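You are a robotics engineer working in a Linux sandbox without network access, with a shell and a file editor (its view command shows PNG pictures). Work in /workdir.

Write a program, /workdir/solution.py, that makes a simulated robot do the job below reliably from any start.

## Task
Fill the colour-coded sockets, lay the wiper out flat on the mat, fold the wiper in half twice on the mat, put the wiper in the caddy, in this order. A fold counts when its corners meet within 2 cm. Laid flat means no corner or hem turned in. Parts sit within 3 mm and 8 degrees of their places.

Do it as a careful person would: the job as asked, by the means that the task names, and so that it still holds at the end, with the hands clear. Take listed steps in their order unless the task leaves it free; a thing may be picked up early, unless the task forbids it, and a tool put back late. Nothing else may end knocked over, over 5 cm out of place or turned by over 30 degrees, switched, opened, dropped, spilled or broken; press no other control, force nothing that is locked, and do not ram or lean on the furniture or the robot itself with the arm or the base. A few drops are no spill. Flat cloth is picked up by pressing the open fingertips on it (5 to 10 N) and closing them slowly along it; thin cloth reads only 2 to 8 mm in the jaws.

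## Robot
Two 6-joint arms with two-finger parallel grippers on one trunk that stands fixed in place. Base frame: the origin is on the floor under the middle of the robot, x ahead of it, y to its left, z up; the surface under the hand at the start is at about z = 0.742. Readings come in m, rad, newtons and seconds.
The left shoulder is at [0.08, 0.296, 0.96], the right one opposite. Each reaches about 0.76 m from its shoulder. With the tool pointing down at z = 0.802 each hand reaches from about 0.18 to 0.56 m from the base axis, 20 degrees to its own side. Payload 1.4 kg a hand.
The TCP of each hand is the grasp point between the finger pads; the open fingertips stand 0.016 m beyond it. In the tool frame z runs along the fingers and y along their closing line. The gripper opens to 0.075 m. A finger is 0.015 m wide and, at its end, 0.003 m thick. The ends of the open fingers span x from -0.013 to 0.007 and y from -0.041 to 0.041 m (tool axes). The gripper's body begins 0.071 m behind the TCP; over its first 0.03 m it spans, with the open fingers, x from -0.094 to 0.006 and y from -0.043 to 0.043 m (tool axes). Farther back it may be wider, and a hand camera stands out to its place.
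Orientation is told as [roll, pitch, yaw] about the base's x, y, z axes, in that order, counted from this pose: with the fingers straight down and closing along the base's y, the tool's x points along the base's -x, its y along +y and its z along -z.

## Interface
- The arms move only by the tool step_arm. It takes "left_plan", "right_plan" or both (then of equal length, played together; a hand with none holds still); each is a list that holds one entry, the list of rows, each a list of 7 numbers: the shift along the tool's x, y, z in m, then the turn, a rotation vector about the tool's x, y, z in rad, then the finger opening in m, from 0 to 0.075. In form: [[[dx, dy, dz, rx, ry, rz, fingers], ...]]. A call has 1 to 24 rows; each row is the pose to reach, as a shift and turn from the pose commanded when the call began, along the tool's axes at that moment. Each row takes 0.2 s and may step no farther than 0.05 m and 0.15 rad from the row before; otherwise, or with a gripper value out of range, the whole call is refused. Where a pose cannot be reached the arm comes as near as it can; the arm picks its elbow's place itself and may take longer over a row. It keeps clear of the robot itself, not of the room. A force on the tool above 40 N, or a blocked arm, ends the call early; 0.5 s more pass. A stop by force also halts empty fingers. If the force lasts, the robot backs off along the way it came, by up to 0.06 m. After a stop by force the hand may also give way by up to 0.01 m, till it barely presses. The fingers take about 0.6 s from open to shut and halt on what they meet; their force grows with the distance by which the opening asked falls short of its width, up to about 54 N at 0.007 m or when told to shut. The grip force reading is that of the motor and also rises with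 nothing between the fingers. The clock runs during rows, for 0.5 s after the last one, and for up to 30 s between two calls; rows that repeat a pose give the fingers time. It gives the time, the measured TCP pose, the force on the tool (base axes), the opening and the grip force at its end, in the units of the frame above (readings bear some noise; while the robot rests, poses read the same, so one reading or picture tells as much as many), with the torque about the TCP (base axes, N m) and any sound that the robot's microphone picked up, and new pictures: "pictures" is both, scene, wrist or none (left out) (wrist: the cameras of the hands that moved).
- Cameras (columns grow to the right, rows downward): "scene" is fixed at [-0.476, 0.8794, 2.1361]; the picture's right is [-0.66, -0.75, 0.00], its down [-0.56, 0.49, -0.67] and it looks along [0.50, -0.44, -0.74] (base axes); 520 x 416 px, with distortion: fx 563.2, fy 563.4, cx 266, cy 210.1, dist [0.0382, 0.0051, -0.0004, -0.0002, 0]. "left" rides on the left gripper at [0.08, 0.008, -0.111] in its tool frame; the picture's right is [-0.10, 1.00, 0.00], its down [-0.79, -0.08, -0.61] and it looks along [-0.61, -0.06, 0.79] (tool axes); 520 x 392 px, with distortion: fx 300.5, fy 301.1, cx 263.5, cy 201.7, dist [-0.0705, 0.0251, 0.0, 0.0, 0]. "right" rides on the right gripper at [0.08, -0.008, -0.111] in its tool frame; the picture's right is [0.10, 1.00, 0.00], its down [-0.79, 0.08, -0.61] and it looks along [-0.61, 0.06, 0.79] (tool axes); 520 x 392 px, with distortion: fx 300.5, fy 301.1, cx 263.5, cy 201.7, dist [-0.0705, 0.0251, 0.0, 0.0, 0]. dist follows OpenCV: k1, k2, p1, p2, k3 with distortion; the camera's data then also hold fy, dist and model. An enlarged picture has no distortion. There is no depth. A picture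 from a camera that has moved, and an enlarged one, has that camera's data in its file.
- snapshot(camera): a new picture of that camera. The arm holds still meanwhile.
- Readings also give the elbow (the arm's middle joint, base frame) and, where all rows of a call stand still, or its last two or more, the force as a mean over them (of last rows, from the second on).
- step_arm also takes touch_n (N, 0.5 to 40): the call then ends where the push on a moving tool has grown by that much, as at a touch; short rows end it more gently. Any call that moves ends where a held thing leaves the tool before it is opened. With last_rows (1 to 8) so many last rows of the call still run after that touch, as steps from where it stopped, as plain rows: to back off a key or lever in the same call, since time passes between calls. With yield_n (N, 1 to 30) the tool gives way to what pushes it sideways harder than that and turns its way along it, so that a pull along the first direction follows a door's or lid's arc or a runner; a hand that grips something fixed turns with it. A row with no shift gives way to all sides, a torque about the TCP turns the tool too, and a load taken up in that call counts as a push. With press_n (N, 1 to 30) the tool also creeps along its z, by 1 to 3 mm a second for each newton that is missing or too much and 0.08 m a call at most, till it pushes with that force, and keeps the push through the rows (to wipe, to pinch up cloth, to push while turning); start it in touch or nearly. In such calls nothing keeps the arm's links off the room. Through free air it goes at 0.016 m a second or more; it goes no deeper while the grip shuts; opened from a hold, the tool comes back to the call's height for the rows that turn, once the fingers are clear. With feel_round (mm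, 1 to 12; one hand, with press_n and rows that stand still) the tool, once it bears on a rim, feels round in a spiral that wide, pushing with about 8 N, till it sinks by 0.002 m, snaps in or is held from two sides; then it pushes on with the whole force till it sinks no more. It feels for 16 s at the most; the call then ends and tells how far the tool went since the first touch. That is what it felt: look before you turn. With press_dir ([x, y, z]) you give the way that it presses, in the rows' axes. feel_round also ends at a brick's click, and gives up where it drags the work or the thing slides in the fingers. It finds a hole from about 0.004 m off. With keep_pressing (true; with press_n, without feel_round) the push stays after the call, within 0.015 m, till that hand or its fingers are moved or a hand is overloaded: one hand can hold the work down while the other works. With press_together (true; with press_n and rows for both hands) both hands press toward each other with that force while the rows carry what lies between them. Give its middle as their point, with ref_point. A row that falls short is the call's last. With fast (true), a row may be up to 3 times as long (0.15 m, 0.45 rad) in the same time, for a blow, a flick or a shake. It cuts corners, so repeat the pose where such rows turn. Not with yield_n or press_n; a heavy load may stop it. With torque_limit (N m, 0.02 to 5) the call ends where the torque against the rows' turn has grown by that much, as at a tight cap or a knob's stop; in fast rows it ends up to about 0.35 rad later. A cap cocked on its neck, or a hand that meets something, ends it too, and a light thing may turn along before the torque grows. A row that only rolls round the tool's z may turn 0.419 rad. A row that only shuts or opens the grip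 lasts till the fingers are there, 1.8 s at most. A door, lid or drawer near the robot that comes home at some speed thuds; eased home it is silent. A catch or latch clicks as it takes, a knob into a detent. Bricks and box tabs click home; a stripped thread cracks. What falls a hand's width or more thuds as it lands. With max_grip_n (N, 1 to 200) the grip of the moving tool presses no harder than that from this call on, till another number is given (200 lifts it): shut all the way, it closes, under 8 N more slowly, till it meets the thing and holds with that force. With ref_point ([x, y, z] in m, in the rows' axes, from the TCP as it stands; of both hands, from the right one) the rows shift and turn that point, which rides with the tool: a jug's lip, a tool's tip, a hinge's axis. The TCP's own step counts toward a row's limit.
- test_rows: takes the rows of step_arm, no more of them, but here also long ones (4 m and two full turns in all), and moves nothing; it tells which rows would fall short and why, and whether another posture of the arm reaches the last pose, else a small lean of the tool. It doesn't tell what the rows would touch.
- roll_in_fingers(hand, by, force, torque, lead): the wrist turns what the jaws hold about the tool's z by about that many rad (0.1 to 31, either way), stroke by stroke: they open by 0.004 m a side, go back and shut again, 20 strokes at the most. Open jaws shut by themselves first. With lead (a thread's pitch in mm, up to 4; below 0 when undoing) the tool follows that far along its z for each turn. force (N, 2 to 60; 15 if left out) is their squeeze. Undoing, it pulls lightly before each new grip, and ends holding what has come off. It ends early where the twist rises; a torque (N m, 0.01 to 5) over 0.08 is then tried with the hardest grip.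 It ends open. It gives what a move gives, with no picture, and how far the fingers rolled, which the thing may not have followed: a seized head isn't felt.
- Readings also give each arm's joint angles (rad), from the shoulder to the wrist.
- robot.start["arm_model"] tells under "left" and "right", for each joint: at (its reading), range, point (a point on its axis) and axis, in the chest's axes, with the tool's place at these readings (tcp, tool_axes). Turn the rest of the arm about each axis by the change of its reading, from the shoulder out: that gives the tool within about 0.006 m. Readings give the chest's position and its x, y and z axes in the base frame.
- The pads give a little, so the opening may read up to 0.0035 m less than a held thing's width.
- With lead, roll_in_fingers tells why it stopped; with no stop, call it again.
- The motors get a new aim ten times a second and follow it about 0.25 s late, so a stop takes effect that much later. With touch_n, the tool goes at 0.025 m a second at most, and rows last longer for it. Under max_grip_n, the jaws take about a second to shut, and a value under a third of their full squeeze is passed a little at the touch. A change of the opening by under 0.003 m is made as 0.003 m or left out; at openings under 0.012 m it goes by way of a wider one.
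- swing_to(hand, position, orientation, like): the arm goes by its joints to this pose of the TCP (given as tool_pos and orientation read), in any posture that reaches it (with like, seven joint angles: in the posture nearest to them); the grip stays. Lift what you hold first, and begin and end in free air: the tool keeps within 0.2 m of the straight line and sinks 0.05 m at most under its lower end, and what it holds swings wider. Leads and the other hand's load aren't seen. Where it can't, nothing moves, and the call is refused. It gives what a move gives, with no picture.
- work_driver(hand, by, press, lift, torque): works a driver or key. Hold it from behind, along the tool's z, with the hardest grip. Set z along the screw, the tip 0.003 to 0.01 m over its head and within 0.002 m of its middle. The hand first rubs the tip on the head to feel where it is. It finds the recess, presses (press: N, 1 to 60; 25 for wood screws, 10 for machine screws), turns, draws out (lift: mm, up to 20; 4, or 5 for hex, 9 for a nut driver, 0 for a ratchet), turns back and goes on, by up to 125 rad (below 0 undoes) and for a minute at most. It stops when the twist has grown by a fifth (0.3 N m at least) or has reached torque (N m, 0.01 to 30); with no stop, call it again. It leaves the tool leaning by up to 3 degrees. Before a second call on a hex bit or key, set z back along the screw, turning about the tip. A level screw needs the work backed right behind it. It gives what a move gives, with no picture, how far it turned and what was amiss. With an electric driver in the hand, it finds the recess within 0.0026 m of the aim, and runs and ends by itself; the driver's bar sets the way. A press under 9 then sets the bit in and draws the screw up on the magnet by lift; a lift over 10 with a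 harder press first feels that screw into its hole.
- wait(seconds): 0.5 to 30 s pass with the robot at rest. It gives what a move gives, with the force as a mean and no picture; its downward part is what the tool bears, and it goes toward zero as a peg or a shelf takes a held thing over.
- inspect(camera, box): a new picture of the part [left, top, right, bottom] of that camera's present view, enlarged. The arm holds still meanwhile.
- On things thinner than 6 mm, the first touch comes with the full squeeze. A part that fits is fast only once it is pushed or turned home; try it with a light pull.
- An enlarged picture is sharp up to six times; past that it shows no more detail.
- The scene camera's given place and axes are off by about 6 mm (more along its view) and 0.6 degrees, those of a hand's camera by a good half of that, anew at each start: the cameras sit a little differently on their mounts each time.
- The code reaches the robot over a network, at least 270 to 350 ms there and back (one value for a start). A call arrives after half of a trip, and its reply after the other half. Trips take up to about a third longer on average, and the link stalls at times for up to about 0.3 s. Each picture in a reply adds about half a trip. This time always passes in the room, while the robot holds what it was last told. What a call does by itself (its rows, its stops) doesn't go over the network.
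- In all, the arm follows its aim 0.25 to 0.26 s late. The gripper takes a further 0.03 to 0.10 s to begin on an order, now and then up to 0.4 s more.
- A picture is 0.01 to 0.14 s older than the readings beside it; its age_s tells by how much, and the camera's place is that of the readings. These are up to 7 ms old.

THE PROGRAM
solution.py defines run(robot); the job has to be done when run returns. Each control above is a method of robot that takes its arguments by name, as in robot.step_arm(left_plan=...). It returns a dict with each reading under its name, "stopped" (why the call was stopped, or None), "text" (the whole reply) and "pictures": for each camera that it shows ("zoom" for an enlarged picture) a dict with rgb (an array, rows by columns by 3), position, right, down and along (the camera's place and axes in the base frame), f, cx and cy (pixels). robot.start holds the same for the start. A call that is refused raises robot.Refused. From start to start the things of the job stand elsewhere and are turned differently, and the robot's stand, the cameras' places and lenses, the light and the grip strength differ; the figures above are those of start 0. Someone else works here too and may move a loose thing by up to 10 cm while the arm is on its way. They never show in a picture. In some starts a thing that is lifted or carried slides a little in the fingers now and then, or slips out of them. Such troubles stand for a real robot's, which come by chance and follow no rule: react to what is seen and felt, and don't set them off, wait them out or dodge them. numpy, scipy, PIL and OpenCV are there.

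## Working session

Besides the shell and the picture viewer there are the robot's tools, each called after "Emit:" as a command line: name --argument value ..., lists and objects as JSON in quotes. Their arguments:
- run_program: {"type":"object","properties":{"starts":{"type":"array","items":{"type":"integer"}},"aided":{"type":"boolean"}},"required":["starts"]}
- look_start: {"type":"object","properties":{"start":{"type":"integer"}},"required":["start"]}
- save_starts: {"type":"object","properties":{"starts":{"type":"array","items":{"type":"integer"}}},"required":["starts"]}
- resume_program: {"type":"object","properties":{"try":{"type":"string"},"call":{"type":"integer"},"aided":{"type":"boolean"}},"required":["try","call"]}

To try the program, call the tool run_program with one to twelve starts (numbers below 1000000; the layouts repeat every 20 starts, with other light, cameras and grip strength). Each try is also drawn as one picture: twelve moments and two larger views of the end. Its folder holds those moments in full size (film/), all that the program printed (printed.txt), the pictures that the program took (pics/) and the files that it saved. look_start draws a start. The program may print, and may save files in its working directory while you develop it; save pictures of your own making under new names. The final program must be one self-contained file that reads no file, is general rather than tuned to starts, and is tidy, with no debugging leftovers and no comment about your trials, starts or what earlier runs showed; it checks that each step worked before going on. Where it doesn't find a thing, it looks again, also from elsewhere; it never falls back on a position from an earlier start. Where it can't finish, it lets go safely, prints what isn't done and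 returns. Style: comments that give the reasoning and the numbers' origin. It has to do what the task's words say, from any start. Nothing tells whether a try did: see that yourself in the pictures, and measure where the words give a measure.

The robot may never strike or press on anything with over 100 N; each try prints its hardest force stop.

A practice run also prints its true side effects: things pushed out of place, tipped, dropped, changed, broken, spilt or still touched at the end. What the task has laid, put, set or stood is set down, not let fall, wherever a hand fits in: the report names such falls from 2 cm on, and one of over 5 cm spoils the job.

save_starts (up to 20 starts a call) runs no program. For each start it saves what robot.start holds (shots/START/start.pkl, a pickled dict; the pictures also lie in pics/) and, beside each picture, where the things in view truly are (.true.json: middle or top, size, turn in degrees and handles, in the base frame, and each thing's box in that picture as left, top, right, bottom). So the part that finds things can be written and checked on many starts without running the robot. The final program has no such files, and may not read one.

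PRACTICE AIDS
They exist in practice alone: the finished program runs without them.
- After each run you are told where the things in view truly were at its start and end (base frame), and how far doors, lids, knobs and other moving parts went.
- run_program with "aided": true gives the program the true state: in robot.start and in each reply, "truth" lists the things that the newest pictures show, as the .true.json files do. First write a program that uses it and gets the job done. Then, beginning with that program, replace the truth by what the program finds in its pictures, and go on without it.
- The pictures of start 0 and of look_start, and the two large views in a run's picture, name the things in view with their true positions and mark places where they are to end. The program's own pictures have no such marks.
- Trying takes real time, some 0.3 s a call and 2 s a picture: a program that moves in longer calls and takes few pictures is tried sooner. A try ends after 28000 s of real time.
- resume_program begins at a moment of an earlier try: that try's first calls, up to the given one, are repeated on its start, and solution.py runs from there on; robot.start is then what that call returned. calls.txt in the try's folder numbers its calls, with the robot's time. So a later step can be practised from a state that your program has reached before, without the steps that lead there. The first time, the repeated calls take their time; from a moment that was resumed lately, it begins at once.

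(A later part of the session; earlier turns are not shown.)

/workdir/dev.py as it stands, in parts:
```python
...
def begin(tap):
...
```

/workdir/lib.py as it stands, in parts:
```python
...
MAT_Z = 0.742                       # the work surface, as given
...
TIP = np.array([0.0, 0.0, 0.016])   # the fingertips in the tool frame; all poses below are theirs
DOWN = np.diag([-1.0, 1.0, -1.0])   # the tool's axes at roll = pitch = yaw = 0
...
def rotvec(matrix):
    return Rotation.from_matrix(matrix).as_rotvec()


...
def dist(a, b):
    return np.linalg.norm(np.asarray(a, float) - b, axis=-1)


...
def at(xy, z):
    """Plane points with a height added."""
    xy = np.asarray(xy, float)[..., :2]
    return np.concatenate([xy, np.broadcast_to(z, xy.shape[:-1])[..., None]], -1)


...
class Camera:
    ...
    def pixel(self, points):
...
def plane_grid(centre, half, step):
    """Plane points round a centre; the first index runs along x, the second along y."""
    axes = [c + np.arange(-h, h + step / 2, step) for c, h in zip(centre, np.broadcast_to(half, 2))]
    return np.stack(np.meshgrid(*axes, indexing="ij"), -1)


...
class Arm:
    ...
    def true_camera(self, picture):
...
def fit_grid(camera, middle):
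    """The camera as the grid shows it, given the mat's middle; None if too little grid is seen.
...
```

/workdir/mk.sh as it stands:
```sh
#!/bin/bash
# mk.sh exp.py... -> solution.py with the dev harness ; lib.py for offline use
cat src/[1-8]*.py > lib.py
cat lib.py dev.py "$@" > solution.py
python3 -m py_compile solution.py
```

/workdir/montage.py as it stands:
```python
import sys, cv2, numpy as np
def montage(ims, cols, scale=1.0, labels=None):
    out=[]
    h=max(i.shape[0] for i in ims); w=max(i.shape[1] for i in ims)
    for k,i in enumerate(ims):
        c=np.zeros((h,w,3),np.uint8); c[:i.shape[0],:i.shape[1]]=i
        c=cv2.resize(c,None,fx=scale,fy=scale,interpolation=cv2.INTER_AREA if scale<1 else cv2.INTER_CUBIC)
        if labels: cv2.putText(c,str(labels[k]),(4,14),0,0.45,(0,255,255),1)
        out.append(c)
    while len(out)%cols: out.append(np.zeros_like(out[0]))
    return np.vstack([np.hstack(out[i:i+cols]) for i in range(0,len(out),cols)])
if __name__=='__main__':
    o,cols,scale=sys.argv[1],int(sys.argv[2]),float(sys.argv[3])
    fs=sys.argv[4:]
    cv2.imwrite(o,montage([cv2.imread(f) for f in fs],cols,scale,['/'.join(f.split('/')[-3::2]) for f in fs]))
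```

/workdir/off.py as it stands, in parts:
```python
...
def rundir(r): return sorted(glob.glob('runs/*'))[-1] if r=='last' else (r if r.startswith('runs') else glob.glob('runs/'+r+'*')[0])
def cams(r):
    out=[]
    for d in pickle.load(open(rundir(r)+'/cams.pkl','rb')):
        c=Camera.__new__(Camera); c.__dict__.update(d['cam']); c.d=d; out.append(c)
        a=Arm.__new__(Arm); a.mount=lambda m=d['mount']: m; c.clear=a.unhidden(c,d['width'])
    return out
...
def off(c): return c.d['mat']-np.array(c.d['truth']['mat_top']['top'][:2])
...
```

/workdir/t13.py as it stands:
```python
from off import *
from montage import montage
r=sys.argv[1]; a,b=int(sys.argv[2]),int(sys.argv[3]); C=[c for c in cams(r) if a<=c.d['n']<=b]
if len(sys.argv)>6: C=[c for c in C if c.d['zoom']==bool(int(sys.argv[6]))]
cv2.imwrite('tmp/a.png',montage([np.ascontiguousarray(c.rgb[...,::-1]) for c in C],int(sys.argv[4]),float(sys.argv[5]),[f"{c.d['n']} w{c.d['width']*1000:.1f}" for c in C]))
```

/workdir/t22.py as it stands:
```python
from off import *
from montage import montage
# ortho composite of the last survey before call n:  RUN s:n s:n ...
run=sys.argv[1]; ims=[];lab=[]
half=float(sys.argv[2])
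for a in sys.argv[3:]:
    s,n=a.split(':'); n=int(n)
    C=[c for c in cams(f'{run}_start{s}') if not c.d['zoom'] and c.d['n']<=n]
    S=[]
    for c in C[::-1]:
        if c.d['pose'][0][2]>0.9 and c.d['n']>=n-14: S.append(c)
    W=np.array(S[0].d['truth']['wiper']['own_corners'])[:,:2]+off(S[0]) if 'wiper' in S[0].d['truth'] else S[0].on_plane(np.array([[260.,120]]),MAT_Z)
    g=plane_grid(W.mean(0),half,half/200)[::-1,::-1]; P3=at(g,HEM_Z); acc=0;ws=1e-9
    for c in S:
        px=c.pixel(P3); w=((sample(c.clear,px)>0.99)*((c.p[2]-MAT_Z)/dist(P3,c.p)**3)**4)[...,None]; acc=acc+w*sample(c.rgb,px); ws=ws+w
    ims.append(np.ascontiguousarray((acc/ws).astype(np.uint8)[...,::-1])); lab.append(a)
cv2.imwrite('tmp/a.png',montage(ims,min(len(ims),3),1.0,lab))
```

Emit:
run_program --starts '[2,7,11,12,19,31,32,39,51,52]' --aided true

```text
start 2: the program ran to its end; ended at 112 s after 78 calls; force stops 0; side effects: none; picture: runs/096_start2/film.png
truly, at the start (base frame, m): oil dropper middle [0.315, 0.266, 0.782], turned 121.0 degrees; tip brush middle [0.323, 0.36, 0.776], turned 10.0 degrees; green gauge middle [0.486, 0.575, 0.773], turned -155.0 degrees; red gauge middle [0.439, 0.475, 0.773], turned -120.0 degrees; wax stick middle [0.318, 0.498, 0.771], turned -19.0 degrees; wiper middle [0.516, -0.319, 0.742], its own corners [[0.347, -0.192, 0.744], [0.351, -0.458, 0.742], [0.689, -0.453, 0.741], [0.68, -0.175, 0.743]], 100% lying open; mat top [0.52, -0.02, 0.742], turned -90.0 degrees; caddy top [0.588, 0.325, 0.744], turned -90.0 degrees; caddy middle [0.56, 0.325, 0.752], turned -90.0 degrees
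truly, at the end (base frame, m): tip brush middle [0.323, 0.36, 0.776], turned 10.0 degrees; green gauge middle [0.486, 0.575, 0.773], turned -155.0 degrees; red gauge middle [0.439, 0.475, 0.773], turned -120.0 degrees; wax stick middle [0.318, 0.498, 0.771], turned -19.0 degrees; wiper middle [0.481, -0.056, 0.743], its own corners [[0.322, 0.088, 0.744], [0.31, -0.188, 0.744], [0.642, -0.202, 0.743], [0.657, 0.075, 0.743]], 100% lying open; mat top [0.52, -0.02, 0.742], turned -90.0 degrees; caddy top [0.588, 0.325, 0.744], turned -90.0 degrees; caddy middle [0.56, 0.325, 0.752], turned -90.0 degrees
[266 338 278 333] top8 a0.03 > [276 329 277 336] top7 a-0.00 > [276 332 277 335] top5 a-0.05 > 0 [-0.0386 -0.0361]

start 7: the program ran to its end; ended at 83 s after 62 calls; force stops 0; side effects: none; picture: runs/096_start7/film.png
truly, at the start (base frame, m): oil dropper middle [0.282, 0.323, 0.782], turned -111.0 degrees; tip brush middle [0.286, 0.163, 0.776], turned -98.0 degrees; green gauge middle [0.31, 0.366, 0.773], turned 90.0 degrees; red gauge middle [0.308, 0.251, 0.773], turned -119.0 degrees; wax stick middle [0.287, 0.109, 0.771], turned -105.0 degrees; wiper middle [0.437, -0.412, 0.742], its own corners [[0.281, -0.269, 0.744], [0.26, -0.535, 0.742], [0.597, -0.562, 0.741], [0.614, -0.284, 0.743]], 99% lying open; mat top [0.47, -0.12, 0.742], turned -90.0 degrees; caddy top [0.538, 0.225, 0.744], turned -90.0 degrees; caddy middle [0.51, 0.225, 0.752], turned -90.0 degrees
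truly, at the end (base frame, m): oil dropper middle [0.282, 0.323, 0.782], turned -111.0 degrees; tip brush middle [0.286, 0.163, 0.776], turned -98.0 degrees; green gauge middle [0.31, 0.366, 0.773], turned 90.0 degrees; red gauge middle [0.308, 0.251, 0.773], turned -119.0 degrees; wax stick middle [0.287, 0.109, 0.771], turned -105.0 degrees; wiper middle [0.471, -0.155, 0.743], its own corners [[0.317, -0.007, 0.744], [0.295, -0.282, 0.744], [0.627, -0.307, 0.743], [0.651, -0.03, 0.743]], 100% lying open; mat top [0.47, -0.12, 0.742], turned -90.0 degrees; caddy top [0.538, 0.225, 0.744], turned -90.0 degrees; caddy middle [0.51, 0.225, 0.752], turned -90.0 degrees; leaflet middle [0.819, -0.04, 0.873], turned -90.0 degrees
[267 338 279 333] top8 a-0.07 > [276 333 278 335] top3 a-0.07 > 0 [ 0.001  -0.0351]

start 11: the program ran to its end; ended at 109 s after 72 calls; force stops 0; side effects: shift cloth is still touched; picture: runs/096_start11/film.png
truly, at the start (base frame, m): oil dropper middle [0.296, 0.458, 0.782], turned 135.0 degrees; tip brush middle [0.296, 0.29, 0.776], turned 40.0 degrees; green gauge middle [0.285, 0.353, 0.773], turned -71.0 degrees; red gauge middle [0.377, 0.485, 0.773], turned -61.0 degrees; wax stick middle [0.456, 0.438, 0.771], turned -56.0 degrees; wiper middle [0.389, -0.453, 0.741], its own corners [[0.229, -0.315, 0.742], [0.217, -0.582, 0.74], [0.554, -0.597, 0.741], [0.561, -0.319, 0.741]], 99% lying open; mat top [0.47, -0.07, 0.742], turned -90.0 degrees; caddy top [0.538, 0.275, 0.744], turned -90.0 degrees; caddy middle [0.51, 0.275, 0.752], turned -90.0 degrees
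truly, at the end (base frame, m): oil dropper middle [0.296, 0.458, 0.782], turned 135.0 degrees; tip brush middle [0.296, 0.29, 0.776], turned 40.0 degrees; green gauge middle [0.285, 0.353, 0.773], turned -71.0 degrees; red gauge middle [0.377, 0.485, 0.773], turned -61.0 degrees; wax stick middle [0.456, 0.438, 0.771], turned -56.0 degrees; wiper middle [0.466, -0.412, 0.741], its own corners [[0.362, -0.227, 0.746], [0.261, -0.483, 0.742], [0.577, -0.6, 0.741], [0.671, -0.339, 0.741]], 100% lying open; mat top [0.47, -0.07, 0.742], turned -90.0 degrees; caddy middle [0.51, 0.275, 0.752], turned -90.0 degrees
[267 337 278 332] top7 a-0.02 > [276 337 279 333] top3 a-0.15 > Traceback (most recent call last):
  File "solution.py", line 1746, in lay_out
    self.lift_corner(outline, outline.corners[3 * onto.argmax()], 0.07 - onto.max())
    ~~~~~~~~~~~~~~~~^^^^^^^^^^^^^^^^^^^^^^^^^^^^^^^^^^^^^^^^^^^^^^^^^^^^^^^^^^^^^^^^
  File "solution.py", line 1764, in lift_corner
    self.go({arm: [(at(row, MAT_Z + row[2]), turn(row[3] * UP) @ R, 0) for row in rows]})
    ~~~~~~~^^^^^^^^^^^^^^^^^^^^^^^^^^^^^^^^^^^^^^^^^^^^^^^^^^^^^^^^^^^^^^^^^^^^^^^^^^^^^^
  File "solution.py", line 1625, in go
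    raise Unfinished(f"a move with the wiper was cut short: {stopped}")
<run_path>.Unfinished: a move with the wiper was cut short: stopped in row 15 (right hand): the held thing left the tool; the commanded pose is now the measured one

start 12: the program ran to its end; ended at 149 s after 100 calls; force stops 0; side effects: none; picture: runs/096_start12/film.png
truly, at the start (base frame, m): oil dropper middle [0.37, 0.428, 0.782], turned -7.0 degrees; tip brush middle [0.31, 0.383, 0.776], turned -170.0 degrees; green gauge middle [0.318, 0.448, 0.773], turned -103.0 degrees; red gauge middle [0.246, 0.38, 0.773], turned 104.0 degrees; wax stick middle [0.295, 0.314, 0.771], turned -47.0 degrees; wiper middle [0.513, -0.455, 0.741], its own corners [[0.334, -0.343, 0.742], [0.362, -0.609, 0.742], [0.698, -0.572, 0.741], [0.663, -0.296, 0.741]], 99% lying open; mat top [0.47, -0.07, 0.742], turned -90.0 degrees; caddy top [0.538, 0.275, 0.744], turned -90.0 degrees; caddy middle [0.51, 0.275, 0.752], turned -90.0 degrees
truly, at the end (base frame, m): oil dropper middle [0.37, 0.428, 0.782], turned -7.0 degrees; tip brush middle [0.31, 0.383, 0.776], turned -170.0 degrees; green gauge middle [0.318, 0.448, 0.773], turned -103.0 degrees; red gauge middle [0.246, 0.38, 0.773], turned 104.0 degrees; wax stick middle [0.295, 0.314, 0.771], turned -47.0 degrees; wiper middle [0.488, -0.108, 0.743], its own corners [[0.328, 0.035, 0.744], [0.316, -0.241, 0.744], [0.649, -0.253, 0.743], [0.645, 0.009, 0.743]], 100% lying open; mat top [0.47, -0.07, 0.742], turned -90.0 degrees; caddy top [0.538, 0.275, 0.744], turned -90.0 degrees; caddy middle [0.51, 0.275, 0.752], turned -90.0 degrees; leaflet middle [0.819, 0.01, 0.873], turned -90.0 degrees
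[267 338 278 332] top8 a0.12 > [276 336 263 319] top5 a0.36 > [275 333 262 318] top5 a0.49 > [276 333 262 318] top6 a-0.04 > 0 [ 0.0197 -0.0378]

start 19: the program ran to its end; ended at 168 s after 113 calls; force stops 0; side effects: none; picture: runs/096_start19/film.png
truly, at the start (base frame, m): oil dropper middle [0.256, 0.283, 0.782], turned -114.0 degrees; tip brush middle [0.244, 0.187, 0.776], turned -59.0 degrees; green gauge middle [0.305, 0.443, 0.773], turned 87.0 degrees; red gauge middle [0.252, 0.375, 0.773], turned 92.0 degrees; wax stick middle [0.228, 0.452, 0.771], turned 92.0 degrees; wiper middle [0.401, -0.454, 0.741], its own corners [[0.279, -0.281, 0.742], [0.203, -0.537, 0.742], [0.527, -0.633, 0.741], [0.601, -0.365, 0.741]], 99% lying open; mat top [0.42, -0.07, 0.742], turned -90.0 degrees; caddy top [0.488, 0.275, 0.744], turned -90.0 degrees; caddy middle [0.46, 0.275, 0.752], turned -90.0 degrees
truly, at the end (base frame, m): oil dropper middle [0.256, 0.283, 0.782], turned -114.0 degrees; tip brush middle [0.244, 0.187, 0.776], turned -59.0 degrees; green gauge middle [0.305, 0.443, 0.773], turned 87.0 degrees; red gauge middle [0.252, 0.375, 0.773], turned 92.0 degrees; wax stick middle [0.228, 0.452, 0.771], turned 92.0 degrees; wiper middle [0.452, -0.101, 0.743], its own corners [[0.296, 0.048, 0.743], [0.276, -0.227, 0.744], [0.609, -0.251, 0.743], [0.63, 0.026, 0.743]], 100% lying open; mat top [0.42, -0.07, 0.742], turned -90.0 degrees; caddy top [0.488, 0.275, 0.744], turned -90.0 degrees; caddy middle [0.46, 0.275, 0.752], turned -90.0 degrees; leaflet middle [0.769, 0.01, 0.873], turned -90.0 degrees
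[267 338 278 333] top8 a-0.27 > [275 335 272 332] top4 a-0.29 > [275 339 278 331] top8 a-0.49 > [277 336 277 336] top4 a-0.61 > [276 334 278 335] top3 a-0.07 > 0 [ 0.0329 -0.031 ]

start 31: the program ran to its end; ended at 174 s after 115 calls; force stops 0; side effects: none; picture: runs/096_start31/film.png
truly, at the start (base frame, m): oil dropper middle [0.296, 0.458, 0.782], turned 135.0 degrees; tip brush middle [0.296, 0.29, 0.776], turned 40.0 degrees; green gauge middle [0.285, 0.353, 0.773], turned -71.0 degrees; red gauge middle [0.377, 0.485, 0.773], turned -61.0 degrees; wax stick middle [0.456, 0.438, 0.771], turned -56.0 degrees; wiper middle [0.389, -0.453, 0.741], its own corners [[0.229, -0.315, 0.742], [0.217, -0.582, 0.74], [0.554, -0.597, 0.741], [0.561, -0.319, 0.741]], 99% lying open; mat top [0.47, -0.07, 0.742], turned -90.0 degrees; caddy top [0.538, 0.275, 0.744], turned -90.0 degrees; caddy middle [0.51, 0.275, 0.752], turned -90.0 degrees
truly, at the end (base frame, m): oil dropper middle [0.296, 0.458, 0.782], turned 135.0 degrees; tip brush middle [0.296, 0.29, 0.776], turned 40.0 degrees; green gauge middle [0.285, 0.353, 0.773], turned -71.0 degrees; red gauge middle [0.377, 0.485, 0.773], turned -61.0 degrees; wax stick middle [0.456, 0.438, 0.771], turned -56.0 degrees; wiper middle [0.478, -0.101, 0.743], its own corners [[0.318, 0.038, 0.743], [0.305, -0.231, 0.744], [0.638, -0.249, 0.743], [0.654, 0.029, 0.743]], 100% lying open; mat top [0.47, -0.07, 0.742], turned -90.0 degrees; caddy top [0.538, 0.275, 0.744], turned -90.0 degrees; caddy middle [0.51, 0.275, 0.752], turned -90.0 degrees; leaflet middle [0.819, 0.01, 0.873], turned -90.0 degrees
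[267 337 278 332] top7 a-0.03 > [276 337 279 333] top3 a-0.15 > [270 337 277 336] top9 a-0.41 > [271 336 277 336] top9 a-0.56 > [269 333 278 336] top9 a-0.05 > 0 [ 0.0086 -0.0315]

start 32: the program ran to its end; ended at 91 s after 62 calls; force stops 0; side effects: none; picture: runs/096_start32/film.png
truly, at the start (base frame, m): oil dropper middle [0.37, 0.428, 0.782], turned -7.0 degrees; tip brush middle [0.31, 0.383, 0.776], turned -170.0 degrees; green gauge middle [0.318, 0.448, 0.773], turned -103.0 degrees; red gauge middle [0.246, 0.38, 0.773], turned 104.0 degrees; wax stick middle [0.295, 0.314, 0.771], turned -47.0 degrees; wiper middle [0.513, -0.455, 0.741], its own corners [[0.334, -0.343, 0.742], [0.362, -0.609, 0.742], [0.698, -0.572, 0.741], [0.663, -0.296, 0.741]], 99% lying open; mat top [0.47, -0.07, 0.742], turned -90.0 degrees; caddy top [0.538, 0.275, 0.744], turned -90.0 degrees; caddy middle [0.51, 0.275, 0.752], turned -90.0 degrees
truly, at the end (base frame, m): oil dropper middle [0.37, 0.428, 0.782], turned -7.0 degrees; tip brush middle [0.31, 0.383, 0.776], turned -170.0 degrees; green gauge middle [0.318, 0.448, 0.773], turned -103.0 degrees; red gauge middle [0.246, 0.38, 0.773], turned 104.0 degrees; wax stick middle [0.295, 0.314, 0.771], turned -47.0 degrees; wiper middle [0.544, -0.39, 0.741], its own corners [[0.341, -0.321, 0.742], [0.437, -0.579, 0.742], [0.751, -0.459, 0.741], [0.653, -0.202, 0.743]], 100% lying open; mat top [0.47, -0.07, 0.742], turned -90.0 degrees; caddy middle [0.51, 0.275, 0.752], turned -90.0 degrees
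[267 338 278 332] top8 a0.12 > [275 336 275 334] top6 a0.37 > None [ 0.0331 -0.3088]

start 39: the program ran to its end; ended at 174 s after 115 calls; force stops 0; side effects: none; picture: runs/096_start39/film.png
truly, at the start (base frame, m): oil dropper middle [0.256, 0.283, 0.782], turned -114.0 degrees; tip brush middle [0.244, 0.187, 0.776], turned -59.0 degrees; green gauge middle [0.306, 0.443, 0.773], turned 87.0 degrees; red gauge middle [0.252, 0.375, 0.773], turned 92.0 degrees; wax stick middle [0.229, 0.452, 0.771], turned 92.0 degrees; wiper middle [0.401, -0.454, 0.741], its own corners [[0.279, -0.281, 0.742], [0.202, -0.537, 0.742], [0.527, -0.633, 0.741], [0.601, -0.365, 0.741]], 99% lying open; mat top [0.42, -0.07, 0.742], turned -90.0 degrees; caddy top [0.488, 0.275, 0.744], turned -90.0 degrees; caddy middle [0.46, 0.275, 0.752], turned -90.0 degrees
truly, at the end (base frame, m): oil dropper middle [0.256, 0.283, 0.782], turned -114.0 degrees; tip brush middle [0.244, 0.187, 0.776], turned -59.0 degrees; green gauge middle [0.306, 0.443, 0.773], turned 87.0 degrees; red gauge middle [0.252, 0.375, 0.773], turned 92.0 degrees; wax stick middle [0.229, 0.452, 0.771], turned 92.0 degrees; wiper middle [0.449, -0.103, 0.743], its own corners [[0.298, 0.046, 0.743], [0.268, -0.223, 0.744], [0.6, -0.261, 0.743], [0.633, 0.015, 0.743]], 100% lying open; mat top [0.42, -0.07, 0.742], turned -90.0 degrees; caddy top [0.488, 0.275, 0.744], turned -90.0 degrees; caddy middle [0.46, 0.275, 0.752], turned -90.0 degrees; leaflet middle [0.769, 0.01, 0.873], turned -90.0 degrees
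[267 339 278 333] top8 a-0.27 > [275 335 270 332] top4 a-0.28 > [271 338 277 336] top9 a-0.49 > [271 335 277 335] top8 a-0.61 > [271 334 278 336] top9 a-0.11 > 0 [ 0.03  -0.033]

start 51: the program ran to its end; ended at 166 s after 115 calls; force stops 0; side effects: none; picture: runs/096_start51/film.png
truly, at the start (base frame, m): oil dropper middle [0.296, 0.458, 0.782], turned 135.0 degrees; tip brush middle [0.296, 0.29, 0.776], turned 40.0 degrees; green gauge middle [0.285, 0.353, 0.773], turned -71.0 degrees; red gauge middle [0.377, 0.485, 0.773], turned -61.0 degrees; wax stick middle [0.456, 0.438, 0.771], turned -56.0 degrees; wiper middle [0.389, -0.453, 0.741], its own corners [[0.229, -0.315, 0.742], [0.217, -0.582, 0.74], [0.554, -0.596, 0.741], [0.562, -0.318, 0.741]], 99% lying open; mat top [0.47, -0.07, 0.742], turned -90.0 degrees; caddy top [0.538, 0.275, 0.744], turned -90.0 degrees; caddy middle [0.51, 0.275, 0.752], turned -90.0 degrees
truly, at the end (base frame, m): oil dropper middle [0.296, 0.458, 0.782], turned 135.0 degrees; tip brush middle [0.296, 0.29, 0.776], turned 40.0 degrees; green gauge middle [0.285, 0.353, 0.773], turned -71.0 degrees; red gauge middle [0.377, 0.485, 0.773], turned -61.0 degrees; wax stick middle [0.456, 0.438, 0.771], turned -56.0 degrees; wiper middle [0.483, -0.101, 0.743], its own corners [[0.32, 0.043, 0.743], [0.311, -0.232, 0.744], [0.645, -0.247, 0.743], [0.659, 0.031, 0.743]], 100% lying open; mat top [0.47, -0.07, 0.742], turned -90.0 degrees; caddy top [0.538, 0.275, 0.744], turned -90.0 degrees; caddy middle [0.51, 0.275, 0.752], turned -90.0 degrees; leaflet middle [0.819, 0.01, 0.873], turned -90.0 degrees
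[267 337 278 333] top7 a-0.03 > [275 337 278 334] top3 a-0.15 > [276 337 277 338] top6 a-0.43 > [277 336 277 339] top6 a-0.62 > [275 334 278 339] top6 a-0.04 > 0 [ 0.013  -0.0309]

start 52: the program ran to its end; ended at 150 s after 96 calls; force stops 0; side effects: none; picture: runs/096_start52/film.png
truly, at the start (base frame, m): oil dropper middle [0.37, 0.428, 0.782], turned -7.0 degrees; tip brush middle [0.31, 0.383, 0.776], turned -170.0 degrees; green gauge middle [0.318, 0.448, 0.773], turned -103.0 degrees; red gauge middle [0.246, 0.38, 0.773], turned 104.0 degrees; wax stick middle [0.295, 0.314, 0.771], turned -47.0 degrees; wiper middle [0.513, -0.455, 0.741], its own corners [[0.334, -0.343, 0.742], [0.362, -0.609, 0.742], [0.698, -0.572, 0.741], [0.663, -0.296, 0.741]], 99% lying open; mat top [0.47, -0.07, 0.742], turned -90.0 degrees; caddy top [0.538, 0.275, 0.744], turned -90.0 degrees; caddy middle [0.51, 0.275, 0.752], turned -90.0 degrees
truly, at the end (base frame, m): oil dropper middle [0.37, 0.428, 0.782], turned -7.0 degrees; tip brush middle [0.31, 0.383, 0.776], turned -170.0 degrees; green gauge middle [0.318, 0.448, 0.773], turned -103.0 degrees; red gauge middle [0.246, 0.38, 0.773], turned 104.0 degrees; wax stick middle [0.295, 0.314, 0.771], turned -47.0 degrees; wiper middle [0.486, -0.107, 0.743], its own corners [[0.326, 0.036, 0.744], [0.315, -0.24, 0.744], [0.648, -0.252, 0.743], [0.66, 0.022, 0.743]], 100% lying open; mat top [0.47, -0.07, 0.742], turned -90.0 degrees; caddy top [0.538, 0.275, 0.744], turned -90.0 degrees; caddy middle [0.51, 0.275, 0.752], turned -90.0 degrees; leaflet middle [0.819, 0.01, 0.873], turned -90.0 degrees
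[267 338 278 332] top8 a0.12 > [276 336 276 334] top7 a0.34 > [276 334 274 335] top7 a0.48 > [276 333 274 334] top8 a-0.04 > 0 [ 0.0166 -0.0375]
```

```bash
cd /workdir && for s in 32 51 52 12 31 11; do echo == $s; grep -v '^CP' runs/096_start$s/trace.txt | grep -A2 -m1 pinched | cut -c1-230;  grep -v '^CP' runs/096_start$s/trace.txt | tail -1 | cut -c1-230; done
```

```text
== 32
52 pinched t73 [[325,-332,0],[359,-607,0],[692,-560,-1],[638,-326,-1]] top22 w74.9,2.5
54 carried t77 [[327,-326,0],[407,-590,0],[728,-489,-1],[635,-246,1]] top17 w74.9,2.2
62 seen t90 [[327,-322,0],[423,-580,0],[737,-460,-1],[639,-203,1]] top6 w74.9,74.5 | size[272 243] flaw14 [ 1  1  2 11] err[ 5 38 89 64] uns0 foldsNone
62 seen t90 [[327,-322,0],[423,-580,0],[737,-460,-1],[639,-203,1]] top6 w74.9,74.5 | size[272 243] flaw14 [ 1  1  2 11] err[ 5 38 89 64] uns0 foldsNone
== 51
71 pinched t98 [[339,-327,-1],[290,-563,0],[623,-624,-1],[667,-348,-1]] top12 w74.9,2.6
73 carried t103 [[344,-235,1],[244,-469,0],[557,-596,-1],[660,-338,-1]] top17 w74.9,2.4
83 seen t118 [[352,-192,1],[237,-443,0],[543,-585,-1],[659,-333,-1]] top6 w74.9,74.9 | size[334 274] flaw3 [2 2 1 1] err[2 2 1 5] uns0 folds0
115 seen t164 [[315,43,1],[306,-232,2],[640,-247,1],[654,31,1]] top6 w74.9,74.9 | size[332 275] flaw3 [4 2 1 4] err[2 2 3 3] uns0 folds0
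== 52
52 pinched t79 [[325,-329,0],[361,-604,0],[694,-553,-1],[652,-310,-1]] top16 w74.9,1.9
54 carried t84 [[331,-318,0],[413,-582,0],[734,-476,-1],[648,-236,1]] top16 w74.9,1.9
64 seen t100 [[331,-314,0],[429,-572,0],[742,-449,-1],[642,-192,1]] top7 w74.9,74.6 | size[337 272] flaw15 [ 4  1  3 10] err[ 2 10  8 10] uns0 folds0
96 seen t148 [[315,42,2],[304,-234,2],[637,-246,1],[649,28,1]] top8 w74.9,74.9 | size[334 275] flaw9 [6 2 4 7] err[2 1 1 2] uns0 folds0
== 12
56 pinched t80 [[337,-318,0],[367,-593,0],[701,-547,-1],[632,-308,-1]] top19 w75.0,2.4
58 carried t84 [[335,-311,0],[418,-574,0],[737,-467,-1],[621,-256,1]] top19 w75.0,2.4
68 seen t100 [[333,-311,0],[425,-571,0],[740,-454,-1],[636,-212,1]] top5 w75.0,75.0 | size[337 274] flaw10 [ 6  2  1 15] err[ 5  3  1 24] uns0 folds0
100 seen t147 [[317,40,2],[305,-236,2],[638,-248,1],[634,14,1]] top6 w75.0,75.0 | size[336 277] flaw14 [ 5  2  2 19] err[ 1  1  2 26] uns0 folds0
== 31
71 pinched t103 [[348,-342,-1],[286,-564,0],[619,-621,-1],[663,-347,-1]] top12 w74.9,2.0
73 carried t108 [[355,-249,1],[250,-465,0],[563,-592,-1],[664,-333,-1]] top14 w74.9,2.0
83 seen t124 [[351,-198,1],[243,-446,0],[553,-579,-1],[662,-324,-1]] top9 w74.9,74.5 | size[334 274] flaw5 [7 2 2 2] err[5 1 2 3] uns0 folds0
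115 seen t173 [[315,37,1],[302,-232,2],[635,-250,1],[651,28,1]] top9 w74.9,74.9 | size[332 275] flaw10 [7 2 3 2] err[6 1 2 3] uns0 folds0
== 11
71 pinched t104 [[364,-326,-1],[287,-564,0],[620,-616,-1],[660,-341,-1]] top13 w75.0,2.3
71 pinched t104 [[364,-326,-1],[287,-564,0],[620,-616,-1],[660,-341,-1]] top13 w75.0,2.3
```

```bash
cd /workdir && python3 t13.py 096_start32 55 62 3 0.8; cp tmp/a.png tmp/b.png; python3 t22.py 096 0.22 32:62 52:64 12:100
```

```text
(no output)
```

View /workdir/tmp/b.png

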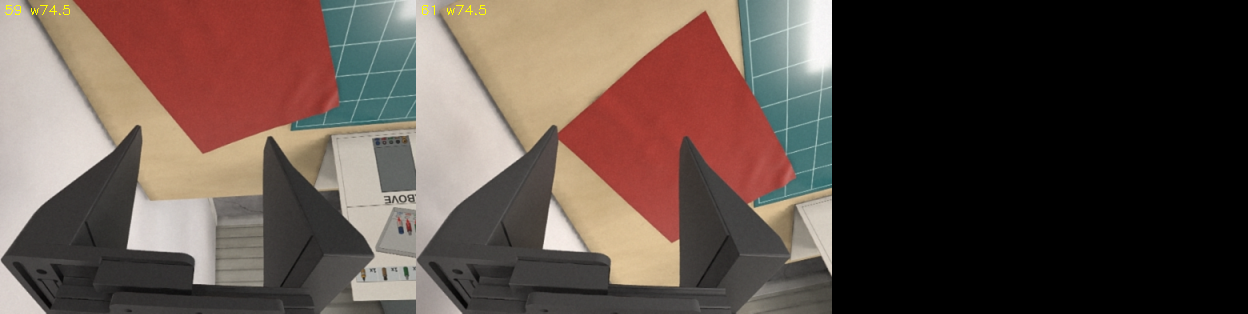

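View /workdir/tmp/a.png

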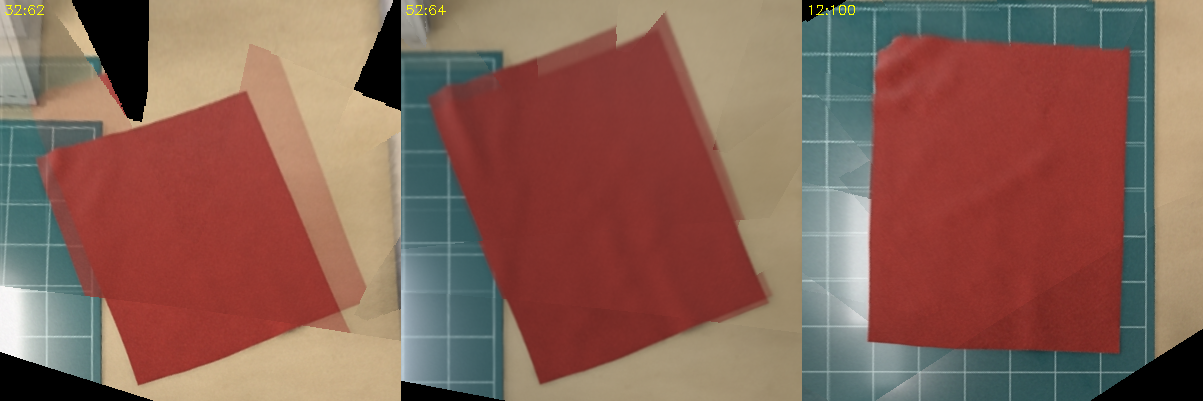

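```bash
cd /workdir && cat > t23.py <<'E'
from off import *
r=sys.argv[1]; a,b=int(sys.argv[2]),int(sys.argv[3]); L=pickle.load(open(rundir(r)+'/log.pkl','rb'))
for i in range(a,b+1):
    n,k,o=L[i]; print(i,n,len(k.get('right_plan',[[]])[0]),o.get('time_s'),o.get('right_tool_pos'),o.get('right_orientation'),o.get('right_joint angles'),o.get('stopped'))
for c in cams(r):
    if a<=c.d['n']<=b: print(c.d['n'],c.p,c.d['pose'][0],c.R[:,2],c.reading[2])
E
python3 t23.py 096_start32 56 61; python3 t23.py 096_start52 56 63; ls runs/096_start32/pics | tail -6; cat runs/096_start32/pics/$(ls runs/096_start32/pics | grep json | tail -2 | head -1)
```

```text
56 step_arm 4 83.5 [0.6476, -0.2233, 0.8292] [-0.012, -0.487, -0.115] [0.15, 1.246, 0.0, 0.494, 0.932, 1.705, 0.237] None
57 wait 0 84.8 [0.6456, -0.2237, 0.824] [-0.017, -0.475, -0.114] [0.15, 1.257, 0.0, 0.487, 0.941, 1.709, 0.237] None
58 step_arm 9 87.4 [0.4546, -0.4021, 0.9816] [-0.04, -0.185, -0.21] [-0.236, 0.548, 0.0, 1.103, 1.306, 1.606, -0.026] None
59 snapshot 0 None None None None None
60 step_arm 4 89.5 [0.3733, -0.4525, 0.9732] [-0.038, 0.03, -0.398] [-0.431, 0.504, 0.0, 1.223, 1.442, 1.609, -0.033] None
61 snapshot 0 None None None None None
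59 [ 0.3555 -0.3799  1.0756] [ 0.4442 -0.3977  0.9642] [ 0.6895 -0.1051 -0.7166] [ 0.4586 -0.4036  0.9648]
61 [ 0.3015 -0.4204  1.0886] [ 0.363  -0.4435  0.9594] [ 0.5044 -0.1596 -0.8486] [ 0.3724 -0.4532  0.9569]
56 step_arm 4 90.4 [0.643, -0.2271, 0.8211] [-0.063, -0.455, 0.372] [0.127, 1.216, 0.0, 0.576, 0.89, 1.525, -0.218] None
57 wait 0 91.8 [0.6433, -0.228, 0.8218] [-0.063, -0.457, 0.37] [0.126, 1.216, 0.0, 0.576, 0.89, 1.525, -0.218] None
58 step_arm 9 94.6 [0.4625, -0.3992, 0.9812] [-0.037, -0.201, -0.185] [-0.225, 0.564, 0.0, 1.08, 1.297, 1.6, -0.04] None
59 snapshot 0 None None None None None
60 step_arm 3 96.7 [0.3858, -0.4175, 0.9726] [-0.035, 0.03, -0.284] [-0.325, 0.496, 0.0, 1.239, 1.435, 1.607, -0.038] None
61 snapshot 0 None None None None None
62 step_arm 6 99.5 [0.5287, -0.3127, 0.975] [-0.033, -0.267, 0.014] [-0.016, 0.777, 0.0, 0.754, 1.344, 1.597, -0.028] None
63 snapshot 0 None None None None None
59 [ 0.3564 -0.3759  1.0799] [ 0.4551 -0.3875  0.9639] [ 0.7005 -0.0824 -0.7089] [ 0.4651 -0.4005  0.9651]
61 [ 0.3078 -0.3902  1.0945] [ 0.3771 -0.403   0.9592] [ 0.5231 -0.0989 -0.8465] [ 0.3856 -0.418   0.9567]
63 [ 0.4151 -0.3142  1.0672] [ 0.5211 -0.3072  0.9566] [ 0.7519  0.0524 -0.6572] [ 0.5334 -0.3129  0.9611]
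073_right.json
073_right.png
075_right.json
075_right.png
076_zoom.json
076_zoom.png
{"position": [0.3001, -0.4262, 1.0859], "right": [0.2947, 0.955, -0.0352], "down": [0.7817, -0.2196, 0.5836], "along": [0.5497, -0.1995, -0.8113], "f": 300.5, "cx": 263.5, "cy": 201.7, "fy": 301.1, "dist": [-0.0705, 0.0251, 0.0, 0.0, 0], "model": "radial", "age_s": 0.017}
```

```bash
cd /workdir && cat > t24.py <<'E'
from off import *
from montage import montage
ims=[];lab=[]
for a in sys.argv[1:]:
    r,ns=a.split(':'); C=cams(r)
    for c in C:
        if str(c.d['n']) in ns.split(','):
            im=np.ascontiguousarray(c.rgb[...,::-1]); W=np.array(c.d['truth']['wiper']['own_corners']); W[:,:2]+=off(c)
            for q in c.pixel(W): cv2.circle(im,(int(q[0]),int(q[1])),4,(255,0,255),1)
            g=plane_grid(c.d['mat'],[0.225,0.2],0.05).reshape(-1,2)
            for q in c.pixel(at(g,MAT_Z)): cv2.circle(im,(int(q[0]),int(q[1])),2,(0,255,255),-1)
            ims.append(im); lab.append(f"{r}:{c.d['n']}")
cv2.imwrite('tmp/a.png',montage(ims,3,0.8,lab))
E
python3 t24.py 096_start32:59,61 096_start52:59,61,63; grep -n "" runs/096_start32/calls.txt | sed -n 58,63p | cut -c1-200
```

```text
58:58 87.4 s step_arm
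59:59 87.7 s snapshot
60:60 89.5 s step_arm
61:61 89.9 s snapshot
62:62 90.4 s inspect
```

View /workdir/tmp/a.png

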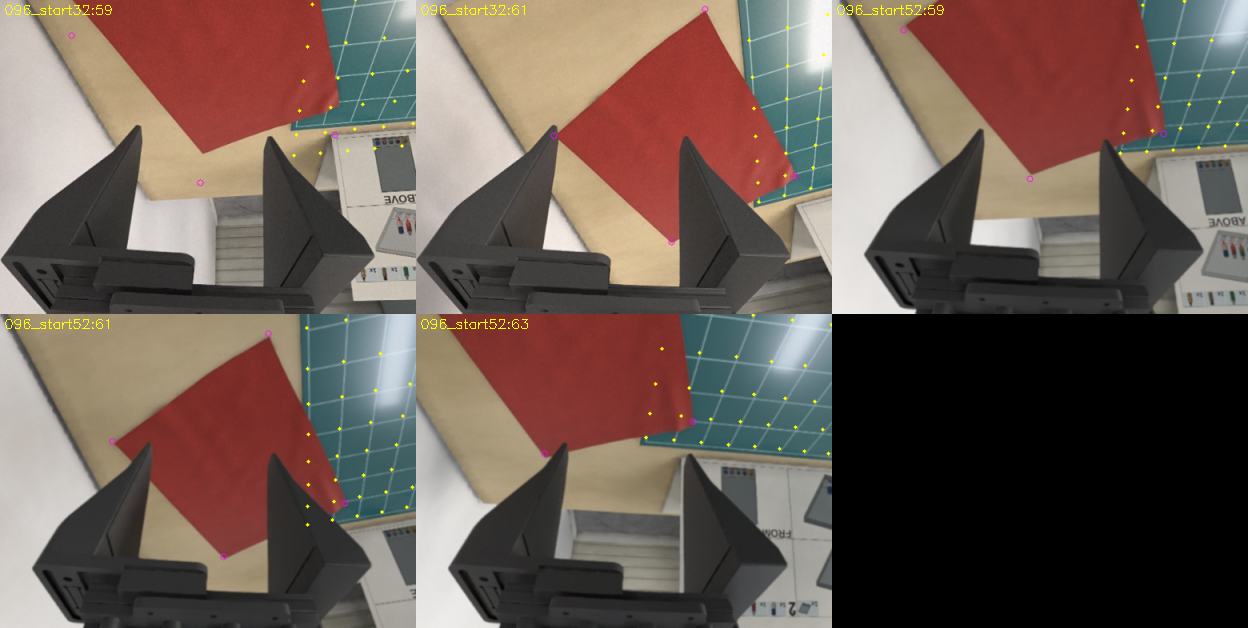

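```bash
cd /workdir && grep -o 'age_s.*' runs/096_start32/pics/073_right.json; cat > t25.py <<'E'
from off import *
import json,os
from multiprocessing import Pool
def job(r):
    L=pickle.load(open(r+'/log.pkl','rb')); out=[]
    ages={}
    for f in glob.glob(r+'/pics/*_[lr]*.json'):
        if 'true' in f: continue
        j=json.load(open(f)); ages[tuple(np.round(j['position'],4))]=j.get('age_s')
    AP=np.array(list(ages)); AV=list(ages.values())
    for c in cams(r):
        if c.d['zoom'] or c.d['mat'] is None or c.d['n']<40: continue
        s=fit_grid(c,c.d['mat'])
        if s is None: continue
        n=c.d['n']; prev=L[n-1]; arm=c.d['arm']
        mv=[i for i in range(n) if L[i][0]=='step_arm' and arm+'_plan' in L[i][1]][-1]; rows=np.array(L[mv][1][arm+'_plan'][0])
        q0=[L[i][2][arm+'_joint angles'] for i in range(mv) if arm+'_joint angles' in L[i][2]][-1]
        age=AV[dist(AP,c.p).argmin()]
        out.append((r[5:],n,arm[0],np.degrees(np.linalg.norm(rotvec(s.R@c.R.T))),age,prev[0],len(rows),q0[3],c.reading[0][2],np.degrees(rotvec(s.R@c.R.T)@c.R).round(1).tolist()))
    return out
R=sum(Pool(2).map(job,sum([glob.glob(f'runs/{a}_*') for a in sys.argv[1:]],[])),[])
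e=np.array([r[3] for r in R]); print(len(e),np.percentile(e,[50,90,99]))
for r in sorted(R,key=lambda r:-r[3])[:16]: print(r[:3],f'{r[3]:.1f}',r[4:8],f'{r[8]:.2f}',r[9])
E
python3 t25.py 096 095 094
```

```text
age_s": 0.026}
637 [0.2074 0.3561 0.6526]
('096_start32', 59, 'r') 5.4 (0.026, 'step_arm', 9, 0.487) 1.10 [-5.3, -0.5, -0.3]
('094_start12', 76, 'r') 1.3 (0.117, 'step_arm', 7, 0.602) 1.07 [-1.3, -0.2, -0.2]
('096_start12', 71, 'r') 1.3 (0.126, 'step_arm', 6, 1.15) 0.75 [1.3, -0.1, 0.2]
('096_start52', 59, 'r') 1.0 (0.036, 'step_arm', 9, 0.576) 1.08 [-0.9, -0.2, -0.1]
('096_start39', 47, 'r') 0.7 (0.03, 'step_arm', 5, 1.203) 1.77 [0.1, -0.6, -0.3]
('095_start6', 43, 'l') 0.7 (0.079, 'step_arm', 5, 1.888) 2.13 [-0.3, -0.3, -0.5]
('095_start6', 314, 'l') 0.7 (0.079, 'step_arm', 5, 1.878) 2.13 [-0.4, -0.3, -0.5]
('094_start19', 94, 'r') 0.6 (0.016, 'step_arm', 6, 1.878) 1.18 [0.5, 0.1, -0.4]
('095_start19', 168, 'r') 0.6 (0.023, 'step_arm', 8, 0.689) 1.10 [0.4, -0.3, -0.4]
('095_start6', 318, 'l') 0.6 (0.079, 'step_arm', 4, 1.724) 1.38 [-0.1, -0.4, -0.4]
('095_start19', 152, 'r') 0.6 (0.047, 'step_arm', 4, 1.943) 1.41 [0.3, -0.5, -0.2]
('094_start19', 41, 'r') 0.6 (0.035, 'step_arm', 4, 1.943) 1.40 [0.2, -0.5, -0.2]
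('096_start39', 59, 'r') 0.6 (0.028, 'step_arm', 8, 0.613) 1.07 [0.3, -0.3, -0.4]
('096_start39', 43, 'r') 0.6 (0.016, 'step_arm', 4, 1.937) 1.40 [0.2, -0.5, -0.2]
('095_start6', 362, 'l') 0.5 (0.079, 'step_arm', 4, 1.721) 1.39 [-0.1, -0.3, -0.4]
('096_start19', 41, 'r') 0.5 (0.039, 'step_arm', 4, 1.941) 1.40 [0.2, -0.4, -0.2]
```

```bash
cd /workdir && cat > x1.py <<'E'
def experiment(tap):
    rig=begin(tap); r=rig.right
    for i in range(8):
        o=rig.robot.snapshot(camera='right'); pic=o['pictures']['right']; c=r.true_camera(pic); s=fit_grid(c,rig.mat)
        print(pic.get('age_s'),np.round(pic['position'],4),np.round(pic['along'],4),None if s is None else np.degrees(rotvec(s.R@c.R.T)@c.R).round(2))
E
./mk.sh cdev.py x1.py
```

```text
(no output)
```

Emit:
resume_program --try "096_start32" --call 58 --aided true

```text
start 32: the program ran to its end; ended at 92 s after 9 calls; force stops 0; side effects: none; picture: runs/097_start32/film.png
truly, at the start (base frame, m): oil dropper middle [0.37, 0.428, 0.782], turned -7.0 degrees; tip brush middle [0.31, 0.383, 0.776], turned -170.0 degrees; green gauge middle [0.318, 0.448, 0.773], turned -103.0 degrees; red gauge middle [0.246, 0.38, 0.773], turned 104.0 degrees; wax stick middle [0.295, 0.314, 0.771], turned -47.0 degrees; wiper middle [0.513, -0.455, 0.741], its own corners [[0.334, -0.343, 0.742], [0.362, -0.609, 0.742], [0.698, -0.572, 0.741], [0.663, -0.296, 0.741]], 99% lying open; mat top [0.47, -0.07, 0.742], turned -90.0 degrees; caddy top [0.538, 0.275, 0.744], turned -90.0 degrees; caddy middle [0.51, 0.275, 0.752], turned -90.0 degrees
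truly, at the end (base frame, m): oil dropper middle [0.37, 0.428, 0.782], turned -7.0 degrees; tip brush middle [0.31, 0.383, 0.776], turned -170.0 degrees; green gauge middle [0.318, 0.448, 0.773], turned -103.0 degrees; red gauge middle [0.246, 0.38, 0.773], turned 104.0 degrees; wax stick middle [0.295, 0.314, 0.771], turned -47.0 degrees; wiper middle [0.544, -0.39, 0.741], its own corners [[0.341, -0.321, 0.742], [0.437, -0.579, 0.742], [0.751, -0.459, 0.741], [0.653, -0.202, 0.743]], 100% lying open; mat top [0.47, -0.07, 0.742], turned -90.0 degrees; caddy top [0.538, 0.275, 0.744], turned -90.0 degrees; caddy middle [0.51, 0.275, 0.752], turned -90.0 degrees
loose state wiper
0.047 [ 0.3571 -0.385   1.0742] [ 0.7358 -0.1282 -0.665 ] [-2.26 -0.19 -0.11]
0.046 [ 0.3564 -0.3849  1.073 ] [ 0.7311 -0.1269 -0.6703] [ 0.1  -0.06  0.02]
0.021 [ 0.3564 -0.3849  1.073 ] [ 0.7309 -0.1268 -0.6705] [ 0.21 -0.05  0.03]
0.02 [ 0.3563 -0.3849  1.0729] [ 0.7309 -0.1268 -0.6706] [ 0.19 -0.05  0.03]
0.042 [ 0.3563 -0.3849  1.0729] [ 0.7308 -0.1268 -0.6707] [ 0.2  -0.06  0.01]
0.041 [ 0.3563 -0.3849  1.0729] [ 0.7307 -0.1267 -0.6708] [ 0.18 -0.07  0.02]
0.04 [ 0.3563 -0.3849  1.0729] [ 0.7306 -0.1267 -0.6709] [ 0.19 -0.06  0.02]
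0.048 [ 0.3563 -0.3849  1.0728] [ 0.7305 -0.1267 -0.671 ] [ 0.2  -0.05  0.04]
```

```bash
cd /workdir && cat > t26.py <<'E'
from off import *
from multiprocessing import Pool
def job(r):
    L=pickle.load(open(r+'/log.pkl','rb')); out=[]
    for c in cams(r):
        if c.d['zoom'] or c.d['mat'] is None or c.d['n']<40: continue
        s=fit_grid(c,c.d['mat'])
        if s is None: continue
        n=c.d['n']; arm=c.d['arm']; o=[L[i][2] for i in range(n) if arm+'_joint angles' in L[i][2]][-1]
        R=Rotation.from_euler("xyz", o[arm+"_orientation"]).as_matrix() @ DOWN; p=o[arm+'_tool_pos']+R@TIP
        out.append((r[5:],n,arm[0],np.degrees(np.linalg.norm(rotvec(s.R@c.R.T))),dist(p,c.reading[2])*1e3,np.degrees(np.linalg.norm(rotvec(R@c.reading[3].T)))))
    return out
R=sum(Pool(2).map(job,sum([glob.glob(f'runs/{a}_*') for a in sys.argv[1:]],[])),[])
e=np.array([r[3:] for r in R]); print(len(e),np.percentile(e,[50,80,90,95,99],axis=0).T)
for r in sorted(R,key=lambda r:-r[3])[:10]: print(r[:3],np.round(r[3:],2))
E
python3 t26.py 096 095 094
```

```text
637 [[0.2074 0.2941 0.3561 0.4397 0.6526]
 [0.4429 0.7133 0.9888 1.3315 1.8892]
 [0.0952 0.1346 0.176  0.2118 0.3267]]
('096_start32', 59, 'r') [5.36 1.7  0.25]
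('094_start12', 76, 'r') [1.32 1.59 0.41]
('096_start12', 71, 'r') [1.31 4.18 0.63]
('096_start52', 59, 'r') [0.97 0.62 0.15]
('096_start39', 47, 'r') [0.67 0.16 0.06]
('095_start6', 43, 'l') [0.66 0.15 0.1 ]
('095_start6', 314, 'l') [0.66 0.51 0.09]
('094_start19', 94, 'r') [0.63 0.14 0.09]
('095_start19', 168, 'r') [0.6  0.14 0.05]
('095_start6', 318, 'l') [0.58 0.31 0.06]
```

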